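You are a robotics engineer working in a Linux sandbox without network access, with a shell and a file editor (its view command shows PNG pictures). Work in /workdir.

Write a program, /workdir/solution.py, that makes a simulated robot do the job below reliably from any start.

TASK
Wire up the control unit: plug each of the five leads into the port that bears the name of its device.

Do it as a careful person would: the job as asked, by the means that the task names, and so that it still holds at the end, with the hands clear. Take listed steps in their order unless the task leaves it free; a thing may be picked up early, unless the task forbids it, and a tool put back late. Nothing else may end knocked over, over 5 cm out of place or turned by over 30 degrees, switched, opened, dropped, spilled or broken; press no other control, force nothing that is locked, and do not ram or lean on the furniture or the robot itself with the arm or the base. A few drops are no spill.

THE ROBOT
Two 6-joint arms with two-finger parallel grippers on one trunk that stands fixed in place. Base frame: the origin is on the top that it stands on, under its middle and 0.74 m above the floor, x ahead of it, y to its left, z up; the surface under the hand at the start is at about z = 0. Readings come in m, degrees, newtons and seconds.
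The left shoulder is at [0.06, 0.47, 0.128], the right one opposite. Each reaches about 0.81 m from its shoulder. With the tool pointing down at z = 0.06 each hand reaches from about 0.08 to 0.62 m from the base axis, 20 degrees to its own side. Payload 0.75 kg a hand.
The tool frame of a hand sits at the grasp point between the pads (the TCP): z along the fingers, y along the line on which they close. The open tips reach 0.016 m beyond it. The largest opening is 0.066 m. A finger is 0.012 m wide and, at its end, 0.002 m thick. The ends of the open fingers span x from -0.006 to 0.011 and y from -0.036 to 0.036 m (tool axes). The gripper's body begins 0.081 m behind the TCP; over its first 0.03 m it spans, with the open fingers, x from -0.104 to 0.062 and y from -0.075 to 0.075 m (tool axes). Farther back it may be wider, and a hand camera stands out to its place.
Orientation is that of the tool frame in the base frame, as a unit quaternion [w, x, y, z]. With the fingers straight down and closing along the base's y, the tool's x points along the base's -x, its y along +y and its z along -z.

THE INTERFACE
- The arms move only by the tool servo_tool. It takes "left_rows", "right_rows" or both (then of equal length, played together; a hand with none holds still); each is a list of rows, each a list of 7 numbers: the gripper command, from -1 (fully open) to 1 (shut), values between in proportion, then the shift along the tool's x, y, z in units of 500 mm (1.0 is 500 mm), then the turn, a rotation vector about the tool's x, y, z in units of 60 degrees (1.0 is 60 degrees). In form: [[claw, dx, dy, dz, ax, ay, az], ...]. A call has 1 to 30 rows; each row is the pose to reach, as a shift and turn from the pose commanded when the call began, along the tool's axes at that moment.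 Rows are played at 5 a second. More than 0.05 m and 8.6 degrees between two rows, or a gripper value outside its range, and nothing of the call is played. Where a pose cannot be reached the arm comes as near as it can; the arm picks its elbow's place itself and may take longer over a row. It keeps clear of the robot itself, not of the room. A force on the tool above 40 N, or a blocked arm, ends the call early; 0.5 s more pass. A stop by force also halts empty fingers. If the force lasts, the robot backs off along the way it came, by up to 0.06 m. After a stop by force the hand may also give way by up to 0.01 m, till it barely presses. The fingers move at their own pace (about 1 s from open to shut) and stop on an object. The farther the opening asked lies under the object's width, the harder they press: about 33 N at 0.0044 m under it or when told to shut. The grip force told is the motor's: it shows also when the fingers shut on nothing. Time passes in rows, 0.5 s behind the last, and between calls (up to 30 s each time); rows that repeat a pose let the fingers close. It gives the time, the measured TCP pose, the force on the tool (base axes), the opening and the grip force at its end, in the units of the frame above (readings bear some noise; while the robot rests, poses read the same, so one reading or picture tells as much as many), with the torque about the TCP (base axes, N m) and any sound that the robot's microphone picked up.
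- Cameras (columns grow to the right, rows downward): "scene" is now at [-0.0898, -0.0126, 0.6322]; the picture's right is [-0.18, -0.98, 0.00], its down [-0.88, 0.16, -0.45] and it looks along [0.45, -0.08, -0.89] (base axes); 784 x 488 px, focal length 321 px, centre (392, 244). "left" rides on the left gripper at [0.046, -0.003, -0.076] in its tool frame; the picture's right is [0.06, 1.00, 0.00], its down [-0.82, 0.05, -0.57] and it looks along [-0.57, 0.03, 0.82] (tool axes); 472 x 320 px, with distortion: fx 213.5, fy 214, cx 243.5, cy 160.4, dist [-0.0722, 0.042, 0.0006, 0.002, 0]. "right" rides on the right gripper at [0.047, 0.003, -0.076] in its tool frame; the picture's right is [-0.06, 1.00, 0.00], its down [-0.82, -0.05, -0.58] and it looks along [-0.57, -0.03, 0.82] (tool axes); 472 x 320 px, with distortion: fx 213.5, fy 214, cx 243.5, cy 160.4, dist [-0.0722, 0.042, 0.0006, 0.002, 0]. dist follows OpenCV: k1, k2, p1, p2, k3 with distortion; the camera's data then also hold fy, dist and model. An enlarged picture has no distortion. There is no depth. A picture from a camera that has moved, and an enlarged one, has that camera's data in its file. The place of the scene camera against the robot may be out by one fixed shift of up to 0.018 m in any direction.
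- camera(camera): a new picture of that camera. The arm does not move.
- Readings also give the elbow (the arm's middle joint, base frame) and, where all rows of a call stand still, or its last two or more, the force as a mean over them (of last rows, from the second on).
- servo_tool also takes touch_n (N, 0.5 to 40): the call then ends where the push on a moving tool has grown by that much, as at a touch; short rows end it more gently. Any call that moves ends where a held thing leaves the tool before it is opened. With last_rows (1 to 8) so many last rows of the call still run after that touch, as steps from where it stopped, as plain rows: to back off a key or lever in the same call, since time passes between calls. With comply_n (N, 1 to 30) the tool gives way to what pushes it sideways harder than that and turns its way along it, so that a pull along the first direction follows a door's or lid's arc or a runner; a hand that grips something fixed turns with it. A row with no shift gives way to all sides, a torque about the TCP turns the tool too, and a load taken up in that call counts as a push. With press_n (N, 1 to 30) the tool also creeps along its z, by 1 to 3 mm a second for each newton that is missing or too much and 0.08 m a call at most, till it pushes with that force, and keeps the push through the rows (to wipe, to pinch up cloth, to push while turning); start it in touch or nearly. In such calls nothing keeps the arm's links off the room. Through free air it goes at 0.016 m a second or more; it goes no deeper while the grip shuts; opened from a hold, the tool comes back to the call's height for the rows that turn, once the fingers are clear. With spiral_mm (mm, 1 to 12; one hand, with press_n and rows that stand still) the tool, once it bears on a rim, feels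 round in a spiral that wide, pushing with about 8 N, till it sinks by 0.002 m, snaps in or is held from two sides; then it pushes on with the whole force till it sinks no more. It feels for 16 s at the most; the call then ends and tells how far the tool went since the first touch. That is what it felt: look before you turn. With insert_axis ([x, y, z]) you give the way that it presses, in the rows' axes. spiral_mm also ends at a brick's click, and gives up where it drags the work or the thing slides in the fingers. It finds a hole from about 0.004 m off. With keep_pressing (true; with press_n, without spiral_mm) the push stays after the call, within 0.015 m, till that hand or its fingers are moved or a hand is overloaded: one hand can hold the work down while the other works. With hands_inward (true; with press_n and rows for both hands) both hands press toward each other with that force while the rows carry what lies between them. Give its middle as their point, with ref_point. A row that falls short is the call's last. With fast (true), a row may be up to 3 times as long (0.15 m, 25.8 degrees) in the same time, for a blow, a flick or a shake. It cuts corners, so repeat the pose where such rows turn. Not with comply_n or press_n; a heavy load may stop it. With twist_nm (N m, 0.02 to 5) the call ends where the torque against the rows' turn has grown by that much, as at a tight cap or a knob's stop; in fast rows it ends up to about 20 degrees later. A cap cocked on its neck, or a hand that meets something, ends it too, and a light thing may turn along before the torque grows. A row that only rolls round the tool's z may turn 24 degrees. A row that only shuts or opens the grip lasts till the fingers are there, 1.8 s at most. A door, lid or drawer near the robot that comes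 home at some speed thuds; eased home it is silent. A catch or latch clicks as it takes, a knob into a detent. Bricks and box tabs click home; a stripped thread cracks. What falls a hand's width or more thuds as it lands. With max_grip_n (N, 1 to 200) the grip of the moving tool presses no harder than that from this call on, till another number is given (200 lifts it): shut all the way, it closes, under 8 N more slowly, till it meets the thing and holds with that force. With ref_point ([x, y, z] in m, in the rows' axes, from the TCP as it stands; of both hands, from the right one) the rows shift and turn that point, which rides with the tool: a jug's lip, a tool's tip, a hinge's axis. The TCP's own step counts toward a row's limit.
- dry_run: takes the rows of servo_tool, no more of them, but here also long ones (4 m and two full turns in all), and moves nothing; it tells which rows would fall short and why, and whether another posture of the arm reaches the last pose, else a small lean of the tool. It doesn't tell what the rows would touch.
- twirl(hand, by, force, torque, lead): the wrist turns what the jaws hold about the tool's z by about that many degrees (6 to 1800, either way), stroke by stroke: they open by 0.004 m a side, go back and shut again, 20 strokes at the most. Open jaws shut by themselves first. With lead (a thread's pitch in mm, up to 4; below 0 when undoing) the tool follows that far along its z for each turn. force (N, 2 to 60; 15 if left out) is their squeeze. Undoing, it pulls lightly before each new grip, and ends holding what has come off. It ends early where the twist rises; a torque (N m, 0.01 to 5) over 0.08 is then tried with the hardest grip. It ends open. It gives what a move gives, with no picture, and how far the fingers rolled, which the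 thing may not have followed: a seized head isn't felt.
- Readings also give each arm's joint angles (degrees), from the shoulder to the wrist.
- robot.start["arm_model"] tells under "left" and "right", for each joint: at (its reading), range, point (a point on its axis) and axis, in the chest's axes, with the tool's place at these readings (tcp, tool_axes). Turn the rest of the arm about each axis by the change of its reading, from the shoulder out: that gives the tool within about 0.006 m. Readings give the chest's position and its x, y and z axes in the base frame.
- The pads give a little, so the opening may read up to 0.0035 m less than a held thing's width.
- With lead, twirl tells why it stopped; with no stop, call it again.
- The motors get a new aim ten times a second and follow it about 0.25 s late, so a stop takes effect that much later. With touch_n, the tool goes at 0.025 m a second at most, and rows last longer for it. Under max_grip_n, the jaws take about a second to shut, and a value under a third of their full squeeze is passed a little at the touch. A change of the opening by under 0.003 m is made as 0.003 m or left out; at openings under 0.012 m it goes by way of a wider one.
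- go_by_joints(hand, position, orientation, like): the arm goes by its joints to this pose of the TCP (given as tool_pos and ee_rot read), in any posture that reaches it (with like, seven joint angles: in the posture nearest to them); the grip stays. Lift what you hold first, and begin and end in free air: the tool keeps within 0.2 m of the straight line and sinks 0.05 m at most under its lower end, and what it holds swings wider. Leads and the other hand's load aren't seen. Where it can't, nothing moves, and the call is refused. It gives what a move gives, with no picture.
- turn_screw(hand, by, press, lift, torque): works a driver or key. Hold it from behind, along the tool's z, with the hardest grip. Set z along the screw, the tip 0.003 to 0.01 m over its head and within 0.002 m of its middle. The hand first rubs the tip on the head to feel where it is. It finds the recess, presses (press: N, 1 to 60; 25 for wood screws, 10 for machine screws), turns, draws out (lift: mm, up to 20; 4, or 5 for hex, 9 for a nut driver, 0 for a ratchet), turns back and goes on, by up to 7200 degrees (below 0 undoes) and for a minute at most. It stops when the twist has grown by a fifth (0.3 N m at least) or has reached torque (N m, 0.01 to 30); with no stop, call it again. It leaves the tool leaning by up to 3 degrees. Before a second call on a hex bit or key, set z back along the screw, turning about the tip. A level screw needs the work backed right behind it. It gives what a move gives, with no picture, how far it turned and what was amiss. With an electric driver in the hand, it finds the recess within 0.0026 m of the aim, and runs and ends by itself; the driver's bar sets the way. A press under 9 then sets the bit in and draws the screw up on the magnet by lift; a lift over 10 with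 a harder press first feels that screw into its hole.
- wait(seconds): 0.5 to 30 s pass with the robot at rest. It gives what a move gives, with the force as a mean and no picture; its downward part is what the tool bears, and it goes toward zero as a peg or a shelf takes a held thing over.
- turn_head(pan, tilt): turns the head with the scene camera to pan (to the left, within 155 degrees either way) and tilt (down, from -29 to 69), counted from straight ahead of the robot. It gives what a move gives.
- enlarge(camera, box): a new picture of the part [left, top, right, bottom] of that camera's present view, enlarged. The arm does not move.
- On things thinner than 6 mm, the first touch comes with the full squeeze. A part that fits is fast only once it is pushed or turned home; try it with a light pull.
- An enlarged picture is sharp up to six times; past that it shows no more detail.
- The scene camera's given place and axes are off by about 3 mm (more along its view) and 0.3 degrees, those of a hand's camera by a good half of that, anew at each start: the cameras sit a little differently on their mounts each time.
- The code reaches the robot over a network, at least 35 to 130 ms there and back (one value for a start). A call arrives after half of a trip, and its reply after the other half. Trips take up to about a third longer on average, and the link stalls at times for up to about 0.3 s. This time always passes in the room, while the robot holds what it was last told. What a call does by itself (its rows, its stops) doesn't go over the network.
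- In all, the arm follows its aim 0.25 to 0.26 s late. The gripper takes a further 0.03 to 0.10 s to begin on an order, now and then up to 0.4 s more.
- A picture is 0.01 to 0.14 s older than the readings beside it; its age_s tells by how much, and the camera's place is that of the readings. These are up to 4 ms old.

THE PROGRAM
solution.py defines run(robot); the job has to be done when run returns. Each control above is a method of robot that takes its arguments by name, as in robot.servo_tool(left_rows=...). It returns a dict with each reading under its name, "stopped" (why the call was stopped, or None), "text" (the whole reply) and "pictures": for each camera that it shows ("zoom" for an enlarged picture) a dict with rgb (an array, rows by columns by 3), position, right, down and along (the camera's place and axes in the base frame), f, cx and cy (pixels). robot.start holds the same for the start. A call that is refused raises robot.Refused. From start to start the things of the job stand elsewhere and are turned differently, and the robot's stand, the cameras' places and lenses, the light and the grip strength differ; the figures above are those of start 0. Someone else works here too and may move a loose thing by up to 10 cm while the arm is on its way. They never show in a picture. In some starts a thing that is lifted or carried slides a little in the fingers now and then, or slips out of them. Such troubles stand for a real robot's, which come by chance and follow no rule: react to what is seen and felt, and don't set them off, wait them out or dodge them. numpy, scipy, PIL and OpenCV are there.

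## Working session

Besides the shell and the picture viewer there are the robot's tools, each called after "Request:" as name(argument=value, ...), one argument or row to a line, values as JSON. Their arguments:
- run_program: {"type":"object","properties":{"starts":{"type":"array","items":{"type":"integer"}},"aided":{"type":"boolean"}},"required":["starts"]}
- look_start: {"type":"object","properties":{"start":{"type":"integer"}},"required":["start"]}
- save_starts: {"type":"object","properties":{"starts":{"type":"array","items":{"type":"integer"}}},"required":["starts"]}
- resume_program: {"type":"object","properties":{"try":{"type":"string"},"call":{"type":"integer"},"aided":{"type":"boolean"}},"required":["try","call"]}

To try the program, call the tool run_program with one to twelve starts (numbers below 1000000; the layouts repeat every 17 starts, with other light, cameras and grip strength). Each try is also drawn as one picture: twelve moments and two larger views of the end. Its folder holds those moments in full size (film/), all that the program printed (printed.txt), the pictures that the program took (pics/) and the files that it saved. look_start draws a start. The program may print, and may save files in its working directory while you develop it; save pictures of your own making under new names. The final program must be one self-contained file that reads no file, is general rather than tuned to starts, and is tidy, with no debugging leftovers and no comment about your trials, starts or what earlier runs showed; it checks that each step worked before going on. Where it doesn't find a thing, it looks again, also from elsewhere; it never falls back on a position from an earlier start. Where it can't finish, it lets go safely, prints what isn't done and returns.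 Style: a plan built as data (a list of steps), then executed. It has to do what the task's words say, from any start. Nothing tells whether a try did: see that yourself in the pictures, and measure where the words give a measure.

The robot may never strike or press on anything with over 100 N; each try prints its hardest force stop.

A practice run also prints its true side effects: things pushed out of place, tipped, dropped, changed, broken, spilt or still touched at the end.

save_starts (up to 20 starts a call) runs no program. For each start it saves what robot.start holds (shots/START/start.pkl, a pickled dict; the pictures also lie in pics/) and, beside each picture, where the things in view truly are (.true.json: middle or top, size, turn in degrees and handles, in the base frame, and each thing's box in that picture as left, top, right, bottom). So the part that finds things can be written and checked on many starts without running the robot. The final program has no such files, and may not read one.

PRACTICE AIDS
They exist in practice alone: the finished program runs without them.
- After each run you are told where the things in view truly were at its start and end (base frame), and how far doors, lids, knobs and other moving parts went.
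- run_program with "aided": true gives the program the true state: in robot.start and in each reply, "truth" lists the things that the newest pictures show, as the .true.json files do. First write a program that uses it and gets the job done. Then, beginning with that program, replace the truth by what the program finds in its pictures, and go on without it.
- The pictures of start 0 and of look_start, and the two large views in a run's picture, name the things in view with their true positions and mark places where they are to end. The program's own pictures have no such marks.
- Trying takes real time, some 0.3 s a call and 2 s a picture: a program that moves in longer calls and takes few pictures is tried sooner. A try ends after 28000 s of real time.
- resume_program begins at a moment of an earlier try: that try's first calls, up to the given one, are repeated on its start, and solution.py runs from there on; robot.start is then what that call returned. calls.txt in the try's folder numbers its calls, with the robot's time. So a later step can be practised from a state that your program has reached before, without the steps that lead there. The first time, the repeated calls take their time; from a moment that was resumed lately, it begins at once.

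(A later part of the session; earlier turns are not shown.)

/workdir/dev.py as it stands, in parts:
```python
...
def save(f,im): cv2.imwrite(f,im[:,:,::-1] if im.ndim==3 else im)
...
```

Request:
run_program(
  starts=[114,115,116,117,118,119,120,121,122,123,124,125],
  aided=false,
)

```text
start 114: the program ran to its end; ended at 366 s after 299 calls; force stops 0; side effects: none; picture: runs/027_start114/film.png
truly, at the start (base frame, m): grey lead middle [0.257, -0.242, 0.003]; grey plug middle [0.361, -0.006, 0.009], turned 95.0 degrees; yellow lead middle [0.306, -0.218, 0.004]; yellow plug middle [0.405, -0.045, 0.01], turned 96.0 degrees; white lead middle [0.342, -0.189, 0.004]; white plug middle [0.401, -0.107, 0.01], turned 99.0 degrees; blue lead middle [0.316, 0.214, 0.004]; blue plug middle [0.401, 0.174, 0.01], turned 100.0 degrees; orange lead middle [0.25, 0.246, 0.003]; orange plug middle [0.376, 0.081, 0.009], turned 89.0 degrees; spare stop button middle [0.542, -0.312, 0.05], slid to 0.0 (shut 0.0, open 0.008); spare pedal middle [0.502, 0.387, 0.036], turned to -0.0 degrees (shut 0.0, open 11.0)
truly, at the end (base frame, m): grey lead middle [0.388, -0.171, 0.028]; grey plug middle [0.498, 0.128, 0.066], turned -67.0 degrees; yellow lead middle [0.424, -0.144, 0.038]; yellow plug middle [0.512, -0.095, 0.066], turned -68.0 degrees; white lead middle [0.459, -0.087, 0.039]; white plug middle [0.509, -0.039, 0.066], turned -68.0 degrees; blue lead middle [0.44, 0.114, 0.035]; blue plug middle [0.502, 0.072, 0.066], turned -108.0 degrees; orange lead middle [0.4, 0.131, 0.03]; orange plug middle [0.505, 0.017, 0.066], turned -109.0 degrees; spare pedal middle [0.502, 0.387, 0.036], turned to -0.0 degrees (shut 0.0, open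 11.0); spare stop button middle [0.542, -0.312, 0.05], slid to 0.0 (shut 0.0, open 0.008)
truly, parts that move: spare stop button slides from 0 (shut) to 8 (open) mm: 0 at the start, 0 to 0 on the way, 0 at the end; spare pedal turns from 0 (shut) to 11 (open) degrees: -0 at the start, -0 to -0 on the way, -0 at the end

start 115: the program ran to its end; ended at 387 s after 311 calls; force stops 0; side effects: none; picture: runs/027_start115/film.png
truly, at the start (base frame, m): grey lead middle [0.266, -0.212, 0.003]; grey plug middle [0.357, 0.046, 0.009], turned 103.0 degrees; yellow lead middle [0.313, -0.185, 0.004]; yellow plug middle [0.399, -0.014, 0.01], turned 89.0 degrees; white lead middle [0.356, -0.168, 0.004]; white plug middle [0.424, -0.106, 0.01], turned 97.0 degrees; blue lead middle [0.311, 0.235, 0.004]; blue plug middle [0.396, 0.169, 0.01], turned 92.0 degrees; orange lead middle [0.25, 0.276, 0.003]; orange plug middle [0.388, 0.12, 0.009], turned 92.0 degrees; spare stop button middle [0.555, -0.275, 0.05], slid to 0.0 (shut 0.0, open 0.008); spare pedal middle [0.493, 0.422, 0.036], turned to -0.0 degrees (shut 0.0, open 11.0)
truly, at the end (base frame, m): grey lead middle [0.396, -0.14, 0.029]; grey plug middle [0.497, 0.163, 0.066], turned -76.0 degrees; yellow lead middle [0.43, -0.114, 0.037]; yellow plug middle [0.518, -0.059, 0.066], turned -62.0 degrees; white lead middle [0.464, -0.052, 0.039]; white plug middle [0.513, -0.004, 0.066], turned -61.0 degrees; blue lead middle [0.439, 0.148, 0.035]; blue plug middle [0.503, 0.108, 0.066], turned -104.0 degrees; orange lead middle [0.398, 0.164, 0.029]; orange plug middle [0.508, 0.052, 0.066], turned -108.0 degrees; spare pedal middle [0.493, 0.422, 0.036], turned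 to -0.0 degrees (shut 0.0, open 11.0); spare stop button middle [0.555, -0.275, 0.05], slid to 0.0 (shut 0.0, open 0.008)
truly, parts that move: spare stop button slides from 0 (shut) to 8 (open) mm: 0 at the start, 0 to 0 on the way, 0 at the end; spare pedal turns from 0 (shut) to 11 (open) degrees: -0 at the start, -0 to -0 on the way, -0 at the end

start 116: the program ran to its end; ended at 376 s after 309 calls; force stops 0; side effects: none; picture: runs/027_start116/film.png
truly, at the start (base frame, m): grey lead middle [0.212, -0.174, 0.003]; grey plug middle [0.336, 0.046, 0.009], turned 88.0 degrees; yellow lead middle [0.26, -0.157, 0.004]; yellow plug middle [0.371, -0.009, 0.01], turned 86.0 degrees; white lead middle [0.294, -0.135, 0.004]; white plug middle [0.345, -0.058, 0.01], turned 92.0 degrees; blue lead middle [0.29, 0.274, 0.004]; blue plug middle [0.318, 0.173, 0.01], turned 81.0 degrees; orange lead middle [0.268, 0.306, 0.004]; orange plug middle [0.393, 0.109, 0.009], turned 93.0 degrees; spare stop button middle [0.491, -0.271, 0.05], slid to 0.0 (shut 0.0, open 0.008); spare pedal middle [0.52, 0.429, 0.036], turned to -0.0 degrees (shut 0.0, open 11.0)
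truly, at the end (base frame, m): grey lead middle [0.35, -0.114, 0.028]; grey plug middle [0.49, 0.171, 0.066], turned -75.0 degrees; yellow lead middle [0.389, -0.093, 0.038]; yellow plug middle [0.482, -0.053, 0.066], turned -70.0 degrees; white lead middle [0.43, -0.039, 0.039]; white plug middle [0.484, 0.003, 0.066], turned -75.0 degrees; blue lead middle [0.436, 0.161, 0.038]; blue plug middle [0.488, 0.115, 0.066], turned -96.0 degrees; orange lead middle [0.383, 0.192, 0.027]; orange plug middle [0.486, 0.059, 0.066], turned -98.0 degrees; spare pedal middle [0.52, 0.429, 0.036], turned to -0.0 degrees (shut 0.0, open 11.0); spare stop button middle [0.491, -0.271, 0.05], slid to 0.0 (shut 0.0, open 0.008)
truly, parts that move: spare stop button slides from 0 (shut) to 8 (open) mm: 0 at the start, 0 to 0 on the way, 0 at the end; spare pedal turns from 0 (shut) to 11 (open) degrees: -0 at the start, -0 to -0 on the way, -0 at the end

start 117: the program ran to its end; ended at 391 s after 311 calls; force stops 0; side effects: none; picture: runs/027_start117/film.png
truly, at the start (base frame, m): grey lead middle [0.254, -0.277, 0.003]; grey plug middle [0.35, -0.012, 0.009], turned 102.0 degrees; yellow lead middle [0.298, -0.255, 0.004]; yellow plug middle [0.39, -0.086, 0.01], turned 93.0 degrees; white lead middle [0.342, -0.235, 0.004]; white plug middle [0.41, -0.169, 0.01], turned 101.0 degrees; blue lead middle [0.276, 0.19, 0.004]; blue plug middle [0.34, 0.13, 0.01], turned 94.0 degrees; orange lead middle [0.207, 0.21, 0.003]; orange plug middle [0.309, 0.065, 0.009], turned 100.0 degrees; spare stop button middle [0.54, -0.339, 0.05], slid to 0.0 (shut 0.0, open 0.008); spare pedal middle [0.472, 0.358, 0.036], turned to -0.0 degrees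 (shut 0.0, open 11.0)
truly, at the end (base frame, m): grey lead middle [0.378, -0.203, 0.031]; grey plug middle [0.479, 0.099, 0.066], turned -63.0 degrees; yellow lead middle [0.405, -0.183, 0.042]; yellow plug middle [0.501, -0.124, 0.066], turned -71.0 degrees; white lead middle [0.446, -0.118, 0.038]; white plug middle [0.496, -0.068, 0.066], turned -65.0 degrees; blue lead middle [0.427, 0.08, 0.039]; blue plug middle [0.484, 0.044, 0.066], turned -111.0 degrees; orange lead middle [0.348, 0.18, 0.028]; orange plug middle [0.49, -0.012, 0.066], turned -100.0 degrees; spare pedal middle [0.472, 0.358, 0.036], turned to -0.0 degrees (shut 0.0, open 11.0); spare stop button middle [0.54, -0.339, 0.05], slid to 0.0 (shut 0.0, open 0.008)
truly, parts that move: spare stop button slides from 0 (shut) to 8 (open) mm: 0 at the start, 0 to 0 on the way, 0 at the end; spare pedal turns from 0 (shut) to 11 (open) degrees: -0 at the start, -0 to -0 on the way, -0 at the end

start 118: the program ran to its end; ended at 366 s after 291 calls; force stops 0; side effects: none; picture: runs/027_start118/film.png
truly, at the start (base frame, m): grey lead middle [0.242, -0.302, 0.003]; grey plug middle [0.363, -0.064, 0.009], turned 87.0 degrees; yellow lead middle [0.292, -0.29, 0.004]; yellow plug middle [0.409, -0.156, 0.01], turned 82.0 degrees; white lead middle [0.324, -0.268, 0.004]; white plug middle [0.381, -0.198, 0.01], turned 95.0 degrees; blue lead middle [0.31, 0.138, 0.004]; blue plug middle [0.345, 0.048, 0.01], turned 93.0 degrees; orange lead middle [0.284, 0.177, 0.004]; orange plug middle [0.408, -0.024, 0.009], turned 89.0 degrees; spare stop button middle [0.52, -0.396, 0.05], slid to 0.0 (shut 0.0, open 0.008); spare pedal middle [0.534, 0.304,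 0.036], turned to -0.0 degrees (shut 0.0, open 11.0)
truly, at the end (base frame, m): grey lead middle [0.393, -0.168, 0.023]; grey plug middle [0.51, 0.046, 0.066], turned -57.0 degrees; yellow lead middle [0.413, -0.219, 0.047]; yellow plug middle [0.507, -0.178, 0.066], turned -86.0 degrees; white lead middle [0.457, -0.164, 0.041]; white plug middle [0.508, -0.122, 0.066], turned -82.0 degrees; blue lead middle [0.508, 0.054, 0.074]; blue plug middle [0.509, -0.01, 0.066], turned -97.0 degrees; orange lead middle [0.393, 0.142, 0.028]; orange plug middle [0.509, -0.066, 0.066], turned -98.0 degrees; spare stop button middle [0.52, -0.396, 0.05], slid to 0.0 (shut 0.0, open 0.008); spare pedal middle [0.534, 0.304, 0.036], turned to -0.0 degrees (shut 0.0, open 11.0)
truly, parts that move: spare stop button slides from 0 (shut) to 8 (open) mm: 0 at the start, 0 to 0 on the way, 0 at the end; spare pedal turns from 0 (shut) to 11 (open) degrees: -0 at the start, -0 to -0 on the way, -0 at the end

start 119: the program ran to its end; ended at 373 s after 316 calls; force stops 0; side effects: none; picture: runs/027_start119/film.png
truly, at the start (base frame, m): grey lead middle [0.231, -0.268, 0.003]; grey plug middle [0.302, -0.026, 0.009], turned 107.0 degrees; yellow lead middle [0.255, -0.252, 0.004]; yellow plug middle [0.302, -0.094, 0.01], turned 107.0 degrees; white lead middle [0.317, -0.214, 0.004]; white plug middle [0.382, -0.156, 0.01], turned 98.0 degrees; blue lead middle [0.201, 0.181, 0.004]; blue plug middle [0.256, 0.104, 0.01], turned 108.0 degrees; orange lead middle [0.143, 0.211, 0.003]; orange plug middle [0.273, 0.045, 0.009], turned 101.0 degrees; spare stop button middle [0.524, -0.293, 0.05], slid to 0.0 (shut 0.0, open 0.008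); spare pedal middle [0.381, 0.392, 0.036], turned to -0.0 degrees (shut 0.0, open 11.0)
truly, at the end (base frame, m): grey lead middle [0.347, -0.173, 0.027]; grey plug middle [0.415, 0.136, 0.066], turned -58.0 degrees; yellow lead middle [0.384, -0.141, 0.048]; yellow plug middle [0.462, -0.083, 0.066], turned -61.0 degrees; white lead middle [0.406, -0.084, 0.037]; white plug middle [0.451, -0.028, 0.066], turned -56.0 degrees; blue lead middle [0.366, 0.112, 0.039]; blue plug middle [0.427, 0.081, 0.066], turned -81.0 degrees; orange lead middle [0.275, 0.203, 0.025]; orange plug middle [0.439, 0.026, 0.066], turned -67.0 degrees; spare pedal middle [0.381, 0.392, 0.036], turned to -0.0 degrees (shut 0.0, open 11.0); spare stop button middle [0.524, -0.293, 0.05], slid to 0.0 (shut 0.0, open 0.008)
truly, parts that move: spare stop button slides from 0 (shut) to 8 (open) mm: 0 at the start, 0 to 0 on the way, 0 at the end; spare pedal turns from 0 (shut) to 11 (open) degrees: -0 at the start, -0 to -0 on the way, -0 at the end

start 120: the program ran to its end; ended at 391 s after 323 calls; force stops 0; side effects: none; picture: runs/027_start120/film.png
truly, at the start (base frame, m): grey lead middle [0.223, -0.261, 0.003]; grey plug middle [0.298, -0.019, 0.009], turned 92.0 degrees; yellow lead middle [0.249, -0.242, 0.004]; yellow plug middle [0.299, -0.085, 0.009], turned 95.0 degrees; white lead middle [0.289, -0.21, 0.004]; white plug middle [0.306, -0.122, 0.01], turned 100.0 degrees; blue lead middle [0.231, 0.193, 0.004]; blue plug middle [0.306, 0.124, 0.01], turned 93.0 degrees; orange lead middle [0.186, 0.221, 0.004]; orange plug middle [0.339, 0.041, 0.009], turned 95.0 degrees; spare stop button middle [0.516, -0.306, 0.05],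 slid to 0.0 (shut 0.0, open 0.008); spare pedal middle [0.413, 0.387, 0.036], turned to -0.0 degrees (shut 0.0, open 11.0)
truly, at the end (base frame, m): grey lead middle [0.354, -0.178, 0.029]; grey plug middle [0.432, 0.129, 0.066], turned -55.0 degrees; yellow lead middle [0.402, -0.14, 0.048]; yellow plug middle [0.466, -0.093, 0.066], turned -67.0 degrees; white lead middle [0.413, -0.088, 0.04]; white plug middle [0.458, -0.037, 0.066], turned -75.0 degrees; blue lead middle [0.377, 0.11, 0.038]; blue plug middle [0.441, 0.073, 0.066], turned -72.0 degrees; orange lead middle [0.331, 0.127, 0.028]; orange plug middle [0.449, 0.018, 0.066], turned -89.0 degrees; spare pedal middle [0.413, 0.387, 0.036], turned to -0.0 degrees (shut 0.0, open 11.0); spare stop button middle [0.516, -0.306, 0.05], slid to 0.0 (shut 0.0, open 0.008)
truly, parts that move: spare stop button slides from 0 (shut) to 8 (open) mm: 0 at the start, 0 to 0 on the way, 0 at the end; spare pedal turns from 0 (shut) to 11 (open) degrees: -0 at the start, -0 to -0 on the way, -0 at the end

start 121: the program ran to its end; ended at 390 s after 308 calls; force stops 0; side effects: none; picture: runs/027_start121/film.png
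truly, at the start (base frame, m): grey lead middle [0.18, -0.181, 0.003]; grey plug middle [0.323, 0.037, 0.009], turned 88.0 degrees; yellow lead middle [0.204, -0.172, 0.004]; yellow plug middle [0.29, -0.035, 0.009], turned 86.0 degrees; white lead middle [0.274, -0.147, 0.004]; white plug middle [0.347, -0.087, 0.01], turned 84.0 degrees; blue lead middle [0.302, 0.267, 0.004]; blue plug middle [0.349, 0.184, 0.01], turned 76.0 degrees; orange lead middle [0.258, 0.301, 0.003]; orange plug middle [0.353, 0.119, 0.009], turned 78.0 degrees; spare stop button middle [0.45, -0.299, 0.05], slid to 0.0 (shut 0.0, open 0.008); spare pedal middle [0.53, 0.396, 0.036], turned to -0.0 degrees (shut 0.0, open 11.0)
truly, at the end (base frame, m): grey lead middle [0.323, -0.133, 0.026]; grey plug middle [0.482, 0.142, 0.066], turned -93.0 degrees; yellow lead middle [0.388, -0.109, 0.051]; yellow plug middle [0.458, -0.081, 0.066], turned -77.0 degrees; white lead middle [0.406, -0.063, 0.039]; white plug middle [0.464, -0.025, 0.066], turned -93.0 degrees; blue lead middle [0.427, 0.134, 0.038]; blue plug middle [0.476, 0.086, 0.066], turned -120.0 degrees; orange lead middle [0.386, 0.163, 0.029]; orange plug middle [0.47, 0.03, 0.066], turned -114.0 degrees; spare stop button middle [0.45, -0.299, 0.05], slid to 0.0 (shut 0.0, open 0.008); spare pedal middle [0.53, 0.396, 0.036], turned to -0.0 degrees (shut 0.0, open 11.0)
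truly, parts that move: spare stop button slides from 0 (shut) to 8 (open) mm: 0 at the start, 0 to 0 on the way, 0 at the end; spare pedal turns from 0 (shut) to 11 (open) degrees: -0 at the start, -0 to -0 on the way, -0 at the end

start 122: the program ran to its end; ended at 407 s after 311 calls; force stops 0; side effects: none; picture: runs/027_start122/film.png
truly, at the start (base frame, m): grey lead middle [0.221, -0.165, 0.003]; grey plug middle [0.371, 0.089, 0.009], turned 92.0 degrees; yellow lead middle [0.246, -0.153, 0.004]; yellow plug middle [0.341, -0.019, 0.009], turned 81.0 degrees; white lead middle [0.301, -0.127, 0.004]; white plug middle [0.37, -0.063, 0.01], turned 89.0 degrees; blue lead middle [0.304, 0.265, 0.004]; blue plug middle [0.359, 0.168, 0.01], turned 86.0 degrees; orange lead middle [0.263, 0.316, 0.004]; orange plug middle [0.379, 0.127, 0.009], turned 89.0 degrees; spare stop button middle [0.487, -0.267, 0.05], slid to 0.0 (shut 0.0, open 0.008); spare pedal middle [0.521, 0.432, 0.036], turned to -0.0 degrees (shut 0.0, open 11.0)
truly, at the end (base frame, m): grey lead middle [0.346, -0.11, 0.03]; grey plug middle [0.49, 0.175, 0.066], turned -70.0 degrees; yellow lead middle [0.394, -0.083, 0.056]; yellow plug middle [0.48, -0.049, 0.066], turned -70.0 degrees; white lead middle [0.428, -0.034, 0.041]; white plug middle [0.483, 0.007, 0.066], turned -64.0 degrees; blue lead middle [0.433, 0.166, 0.038]; blue plug middle [0.487, 0.119, 0.066], turned -102.0 degrees; orange lead middle [0.379, 0.201, 0.027]; orange plug middle [0.485, 0.063, 0.066], turned -116.0 degrees; spare pedal middle [0.521, 0.432, 0.036], turned to -0.0 degrees (shut 0.0, open 11.0); spare stop button middle [0.487, -0.267, 0.05], slid to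 0.0 (shut 0.0, open 0.008)
truly, parts that move: spare stop button slides from 0 (shut) to 8 (open) mm: 0 at the start, 0 to 0 on the way, 0 at the end; spare pedal turns from 0 (shut) to 11 (open) degrees: -0 at the start, -0 to -0 on the way, -0 at the end

start 123: the program ran to its end; ended at 374 s after 304 calls; force stops 0; side effects: none; picture: runs/027_start123/film.png
truly, at the start (base frame, m): grey lead middle [0.237, -0.224, 0.003]; grey plug middle [0.349, 0.014, 0.009], turned 88.0 degrees; yellow lead middle [0.267, -0.209, 0.004]; yellow plug middle [0.348, -0.059, 0.009], turned 92.0 degrees; white lead middle [0.306, -0.192, 0.004]; white plug middle [0.335, -0.112, 0.01], turned 93.0 degrees; blue lead middle [0.306, 0.233, 0.004]; blue plug middle [0.372, 0.174, 0.01], turned 91.0 degrees; orange lead middle [0.267, 0.255, 0.004]; orange plug middle [0.394, 0.07, 0.009], turned 98.0 degrees; spare stop button middle [0.518, -0.31, 0.05], slid to 0.0 (shut 0.0, open 0.008); spare pedal middle [0.513, 0.39, 0.036], turned to -0.0 degrees (shut 0.0, open 11.0)
truly, at the end (base frame, m): grey lead middle [0.369, -0.163, 0.028]; grey plug middle [0.496, 0.132, 0.066], turned -73.0 degrees; yellow lead middle [0.419, -0.134, 0.046]; yellow plug middle [0.499, -0.092, 0.066], turned -76.0 degrees; white lead middle [0.449, -0.079, 0.041]; white plug middle [0.499, -0.036, 0.066], turned -77.0 degrees; blue lead middle [0.442, 0.117, 0.038]; blue plug middle [0.497, 0.076, 0.066], turned -115.0 degrees; orange lead middle [0.388, 0.15, 0.028]; orange plug middle [0.498, 0.02, 0.066], turned -114.0 degrees; spare pedal middle [0.513, 0.39, 0.036], turned to -0.0 degrees (shut 0.0, open 11.0); spare stop button middle [0.518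, -0.31, 0.05], slid to 0.0 (shut 0.0, open 0.008)
truly, parts that move: spare stop button slides from 0 (shut) to 8 (open) mm: 0 at the start, 0 to 0 on the way, 0 at the end; spare pedal turns from 0 (shut) to 11 (open) degrees: -0 at the start, -0 to -0 on the way, -0 at the end

start 124: the program ran to its end; ended at 384 s after 300 calls; force stops 0; side effects: none; picture: runs/027_start124/film.png
truly, at the start (base frame, m): grey lead middle [0.248, -0.264, 0.003]; grey plug middle [0.345, -0.042, 0.009], turned 90.0 degrees; yellow lead middle [0.281, -0.247, 0.004]; yellow plug middle [0.352, -0.094, 0.009], turned 96.0 degrees; white lead middle [0.324, -0.223, 0.004]; white plug middle [0.356, -0.145, 0.01], turned 93.0 degrees; blue lead middle [0.288, 0.204, 0.004]; blue plug middle [0.328, 0.129, 0.01], turned 89.0 degrees; orange lead middle [0.258, 0.23, 0.003]; orange plug middle [0.396, 0.089, 0.009], turned 97.0 degrees; spare stop button middle [0.538, -0.334, 0.05], slid to 0.0 (shut 0.0, open 0.008); spare pedal middle [0.502, 0.365, 0.036], turned to -0.0 degrees (shut 0.0, open 11.0)
truly, at the end (base frame, m): grey lead middle [0.385, -0.193, 0.027]; grey plug middle [0.497, 0.106, 0.066], turned -70.0 degrees; yellow lead middle [0.437, -0.159, 0.046]; yellow plug middle [0.51, -0.118, 0.066], turned -63.0 degrees; white lead middle [0.461, -0.107, 0.043]; white plug middle [0.507, -0.062, 0.066], turned -90.0 degrees; blue lead middle [0.446, 0.088, 0.04]; blue plug middle [0.501, 0.05, 0.066], turned -109.0 degrees; orange lead middle [0.394, 0.113, 0.028]; orange plug middle [0.503, -0.006, 0.066], turned -115.0 degrees; spare pedal middle [0.502, 0.365, 0.036], turned to -0.0 degrees (shut 0.0, open 11.0);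 spare stop button middle [0.538, -0.334, 0.05], slid to 0.0 (shut 0.0, open 0.008)
truly, parts that move: spare stop button slides from 0 (shut) to 8 (open) mm: 0 at the start, 0 to 0 on the way, 0 at the end; spare pedal turns from 0 (shut) to 11 (open) degrees: -0 at the start, -0 to -0 on the way, -0 at the end

start 125: the program ran to its end; ended at 371 s after 306 calls; force stops 0; side effects: none; picture: runs/027_start125/film.png
truly, at the start (base frame, m): grey lead middle [0.246, -0.163, 0.003]; grey plug middle [0.383, 0.095, 0.009], turned 92.0 degrees; yellow lead middle [0.287, -0.144, 0.004]; yellow plug middle [0.395, 0.025, 0.01], turned 88.0 degrees; white lead middle [0.32, -0.115, 0.004]; white plug middle [0.371, -0.024, 0.01], turned 93.0 degrees; blue lead middle [0.321, 0.275, 0.004]; blue plug middle [0.372, 0.177, 0.01], turned 83.0 degrees; orange lead middle [0.268, 0.318, 0.003]; orange plug middle [0.363, 0.137, 0.009], turned 92.0 degrees; spare stop button middle [0.516, -0.262, 0.05], slid to 0.0 (shut 0.0, open 0.008); spare pedal middle [0.537, 0.438, 0.036], turned to -0.0 degrees (shut 0.0, open 11.0)
truly, at the end (base frame, m): grey lead middle [0.372, -0.107, 0.029]; grey plug middle [0.511, 0.181, 0.066], turned -77.0 degrees; yellow lead middle [0.382, -0.176, 0.031]; yellow plug middle [0.505, -0.043, 0.066], turned -84.0 degrees; white lead middle [0.432, -0.054, 0.041]; white plug middle [0.507, 0.013, 0.066], turned -90.0 degrees; blue lead middle [0.456, 0.17, 0.039]; blue plug middle [0.51, 0.125, 0.066], turned -96.0 degrees; orange lead middle [0.405, 0.201, 0.029]; orange plug middle [0.508, 0.069, 0.066], turned -109.0 degrees; spare pedal middle [0.537, 0.438, 0.036], turned to -0.0 degrees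 (shut 0.0, open 11.0); spare stop button middle [0.516, -0.262, 0.05], slid to 0.0 (shut 0.0, open 0.008)
truly, parts that move: spare stop button slides from 0 (shut) to 8 (open) mm: 0 at the start, 0 to 0 on the way, 0 at the end; spare pedal turns from 0 (shut) to 11 (open) degrees: -0 at the start, -0 to -0 on the way, -0 at the end
```

```bash
cd /workdir && for d in runs/027_start*; do echo "== $d"; cat $d/printed.txt; done; ls runs/027_start118 runs/027_start118/film; ls runs/027_start118/pics | head -12; ls runs/027_start118/pics | tail -4; md5sum solution.py
```

```text
== runs/027_start114
== runs/027_start115
== runs/027_start116
== runs/027_start117
== runs/027_start118
== runs/027_start119
== runs/027_start120
== runs/027_start121
== runs/027_start122
== runs/027_start123
== runs/027_start124
== runs/027_start125
runs/027_start118:
calls.txt
film
film.png
pics
printed.txt
solution.py

runs/027_start118/film:
00_0s.png
01_21s.png
02_50s.png
03_70s.png
04_90s.png
05_113s.png
06_146s.png
07_175s.png
08_210s.png
09_254s.png
10_315s.png
11_366s.png
000_left.json
000_left.png
000_right.json
000_right.png
000_scene.json
000_scene.png
007_zoom.json
007_zoom.png
008_zoom.json
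008_zoom.png
009_zoom.json
009_zoom.png
322_zoom.json
322_zoom.png
326_zoom.json
326_zoom.png
b6d0679e03813f92357853f2800f378d  solution.py
```

View /workdir/runs/027_start118/film.png

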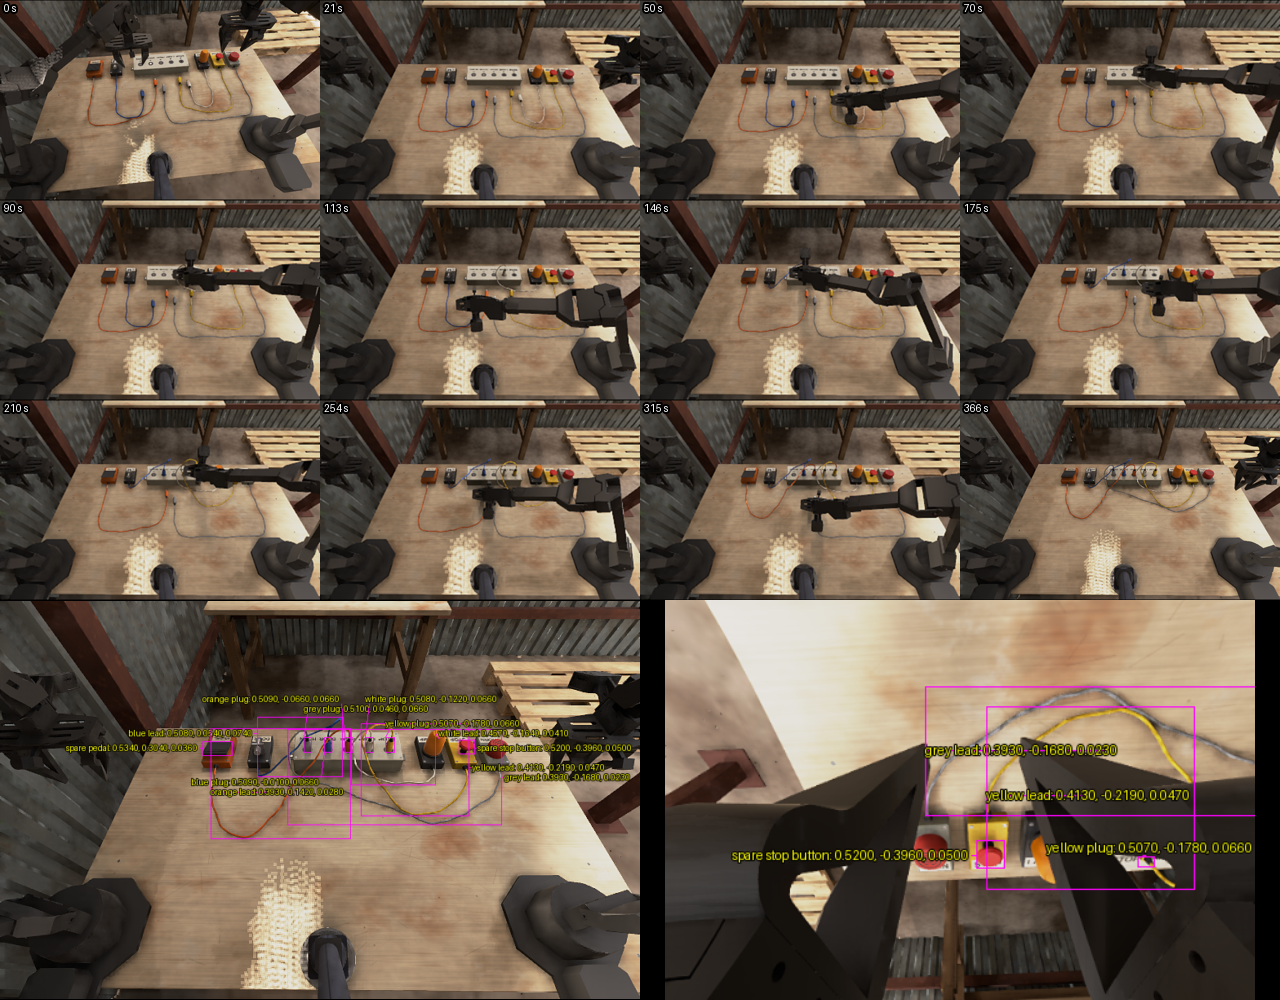

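```bash
cd /workdir && python3 - <<'E'
import glob
from PIL import Image, ImageDraw
dirs=sorted(glob.glob('runs/027_start*'))
W,H=520,324
m=Image.new('RGB',(W*3,H*4))
for k,d in enumerate(dirs):
    p=sorted(glob.glob(d+'/pics/*_zoom.png'))[-1]
    im=Image.open(p).convert('RGB').resize((W,H),Image.LANCZOS)
    ImageDraw.Draw(im).text((4,4),d[-3:],fill=(255,255,0))
    m.paste(im,((k%3)*W,(k//3)*H))
m.save('view/final_ends.png')
d=dirs[4]
ps=sorted(glob.glob(d+'/pics/*_zoom.png'))[2:6]
m=Image.new('RGB',(700*2,436*2))
for k,p in enumerate(ps):
    m.paste(Image.open(p).convert('RGB').resize((700,436),Image.LANCZOS),((k%2)*700,(k//2)*436))
m.save('view/final_labels.png')
E
grep -il -E 'thud|crack|left the tool|slid' runs/027_start*/calls.txt; head -c 900 runs/027_start118/calls.txt
```

```text
1 3.0 s servo_tool
2 3.8 s go_by_joints
3 5.2 s servo_tool
4 6.0 s go_by_joints
5 7.2 s turn_head
6 7.3 s enlarge
7 7.8 s enlarge
8 7.9 s enlarge
9 8.4 s enlarge
10 14.8 s servo_tool
11 14.9 s enlarge
12 15.0 s enlarge
13 15.4 s enlarge
14 21.2 s servo_tool
15 22.0 s go_by_joints
16 22.5 s enlarge
17 22.7 s enlarge
18 22.8 s enlarge
19 25.0 s enlarge
20 33.9 s servo_tool
21 34.0 s enlarge
22 39.4 s enlarge
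23 40.8 s servo_tool
24 42.0 s servo_tool
25 42.1 s enlarge
26 43.3 s servo_tool
27 43.4 s enlarge
28 44.6 s servo_tool
29 44.7 s enlarge
30 45.9 s servo_tool
31 46.0 s enlarge
32 47.2 s servo_tool
33 47.3 s enlarge
34 48.5 s servo_tool
35 48.6 s enlarge
36 49.9 s servo_tool
37 51.5 s servo_tool
38 58.2 s servo_tool
39 60.6 s servo_tool
40 62.0 s servo_tool
41 62.1 s enlarge
42 62.3 s enlarge
43 62.4 s enlarge
44 62.6 s enlarge
45 64.2 s servo_tool
46 64.3 s enlarge
47 65.5 s servo_too
```

View /workdir/view/final_ends.png

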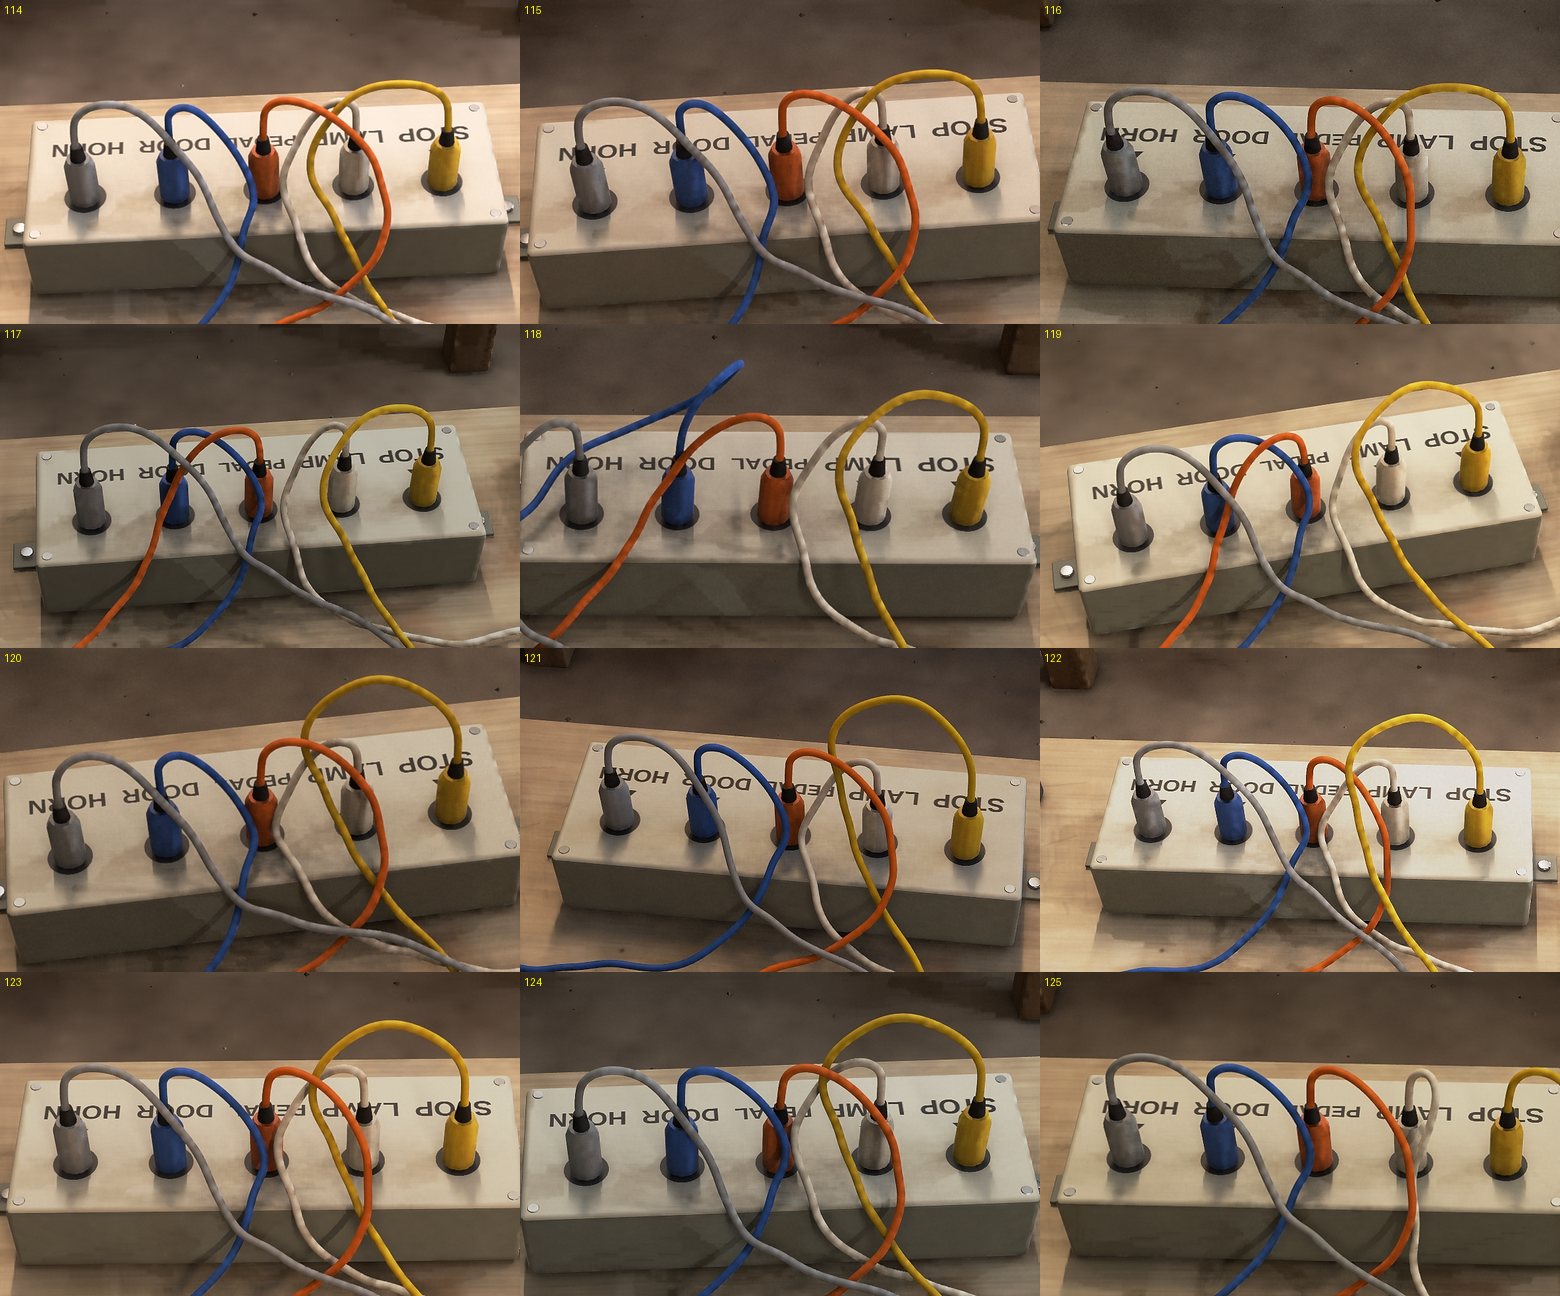

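View /workdir/view/final_labels.png

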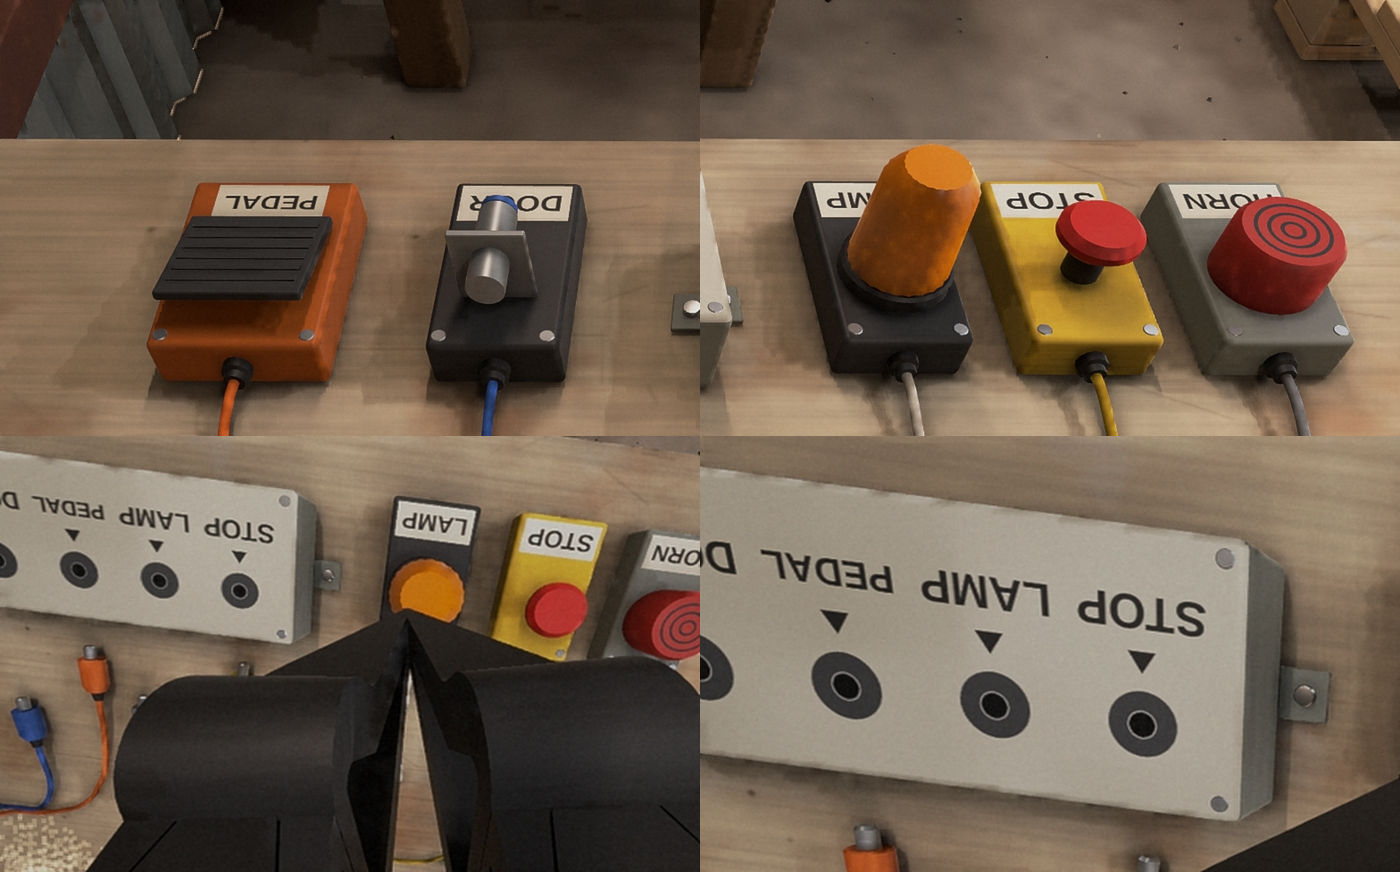

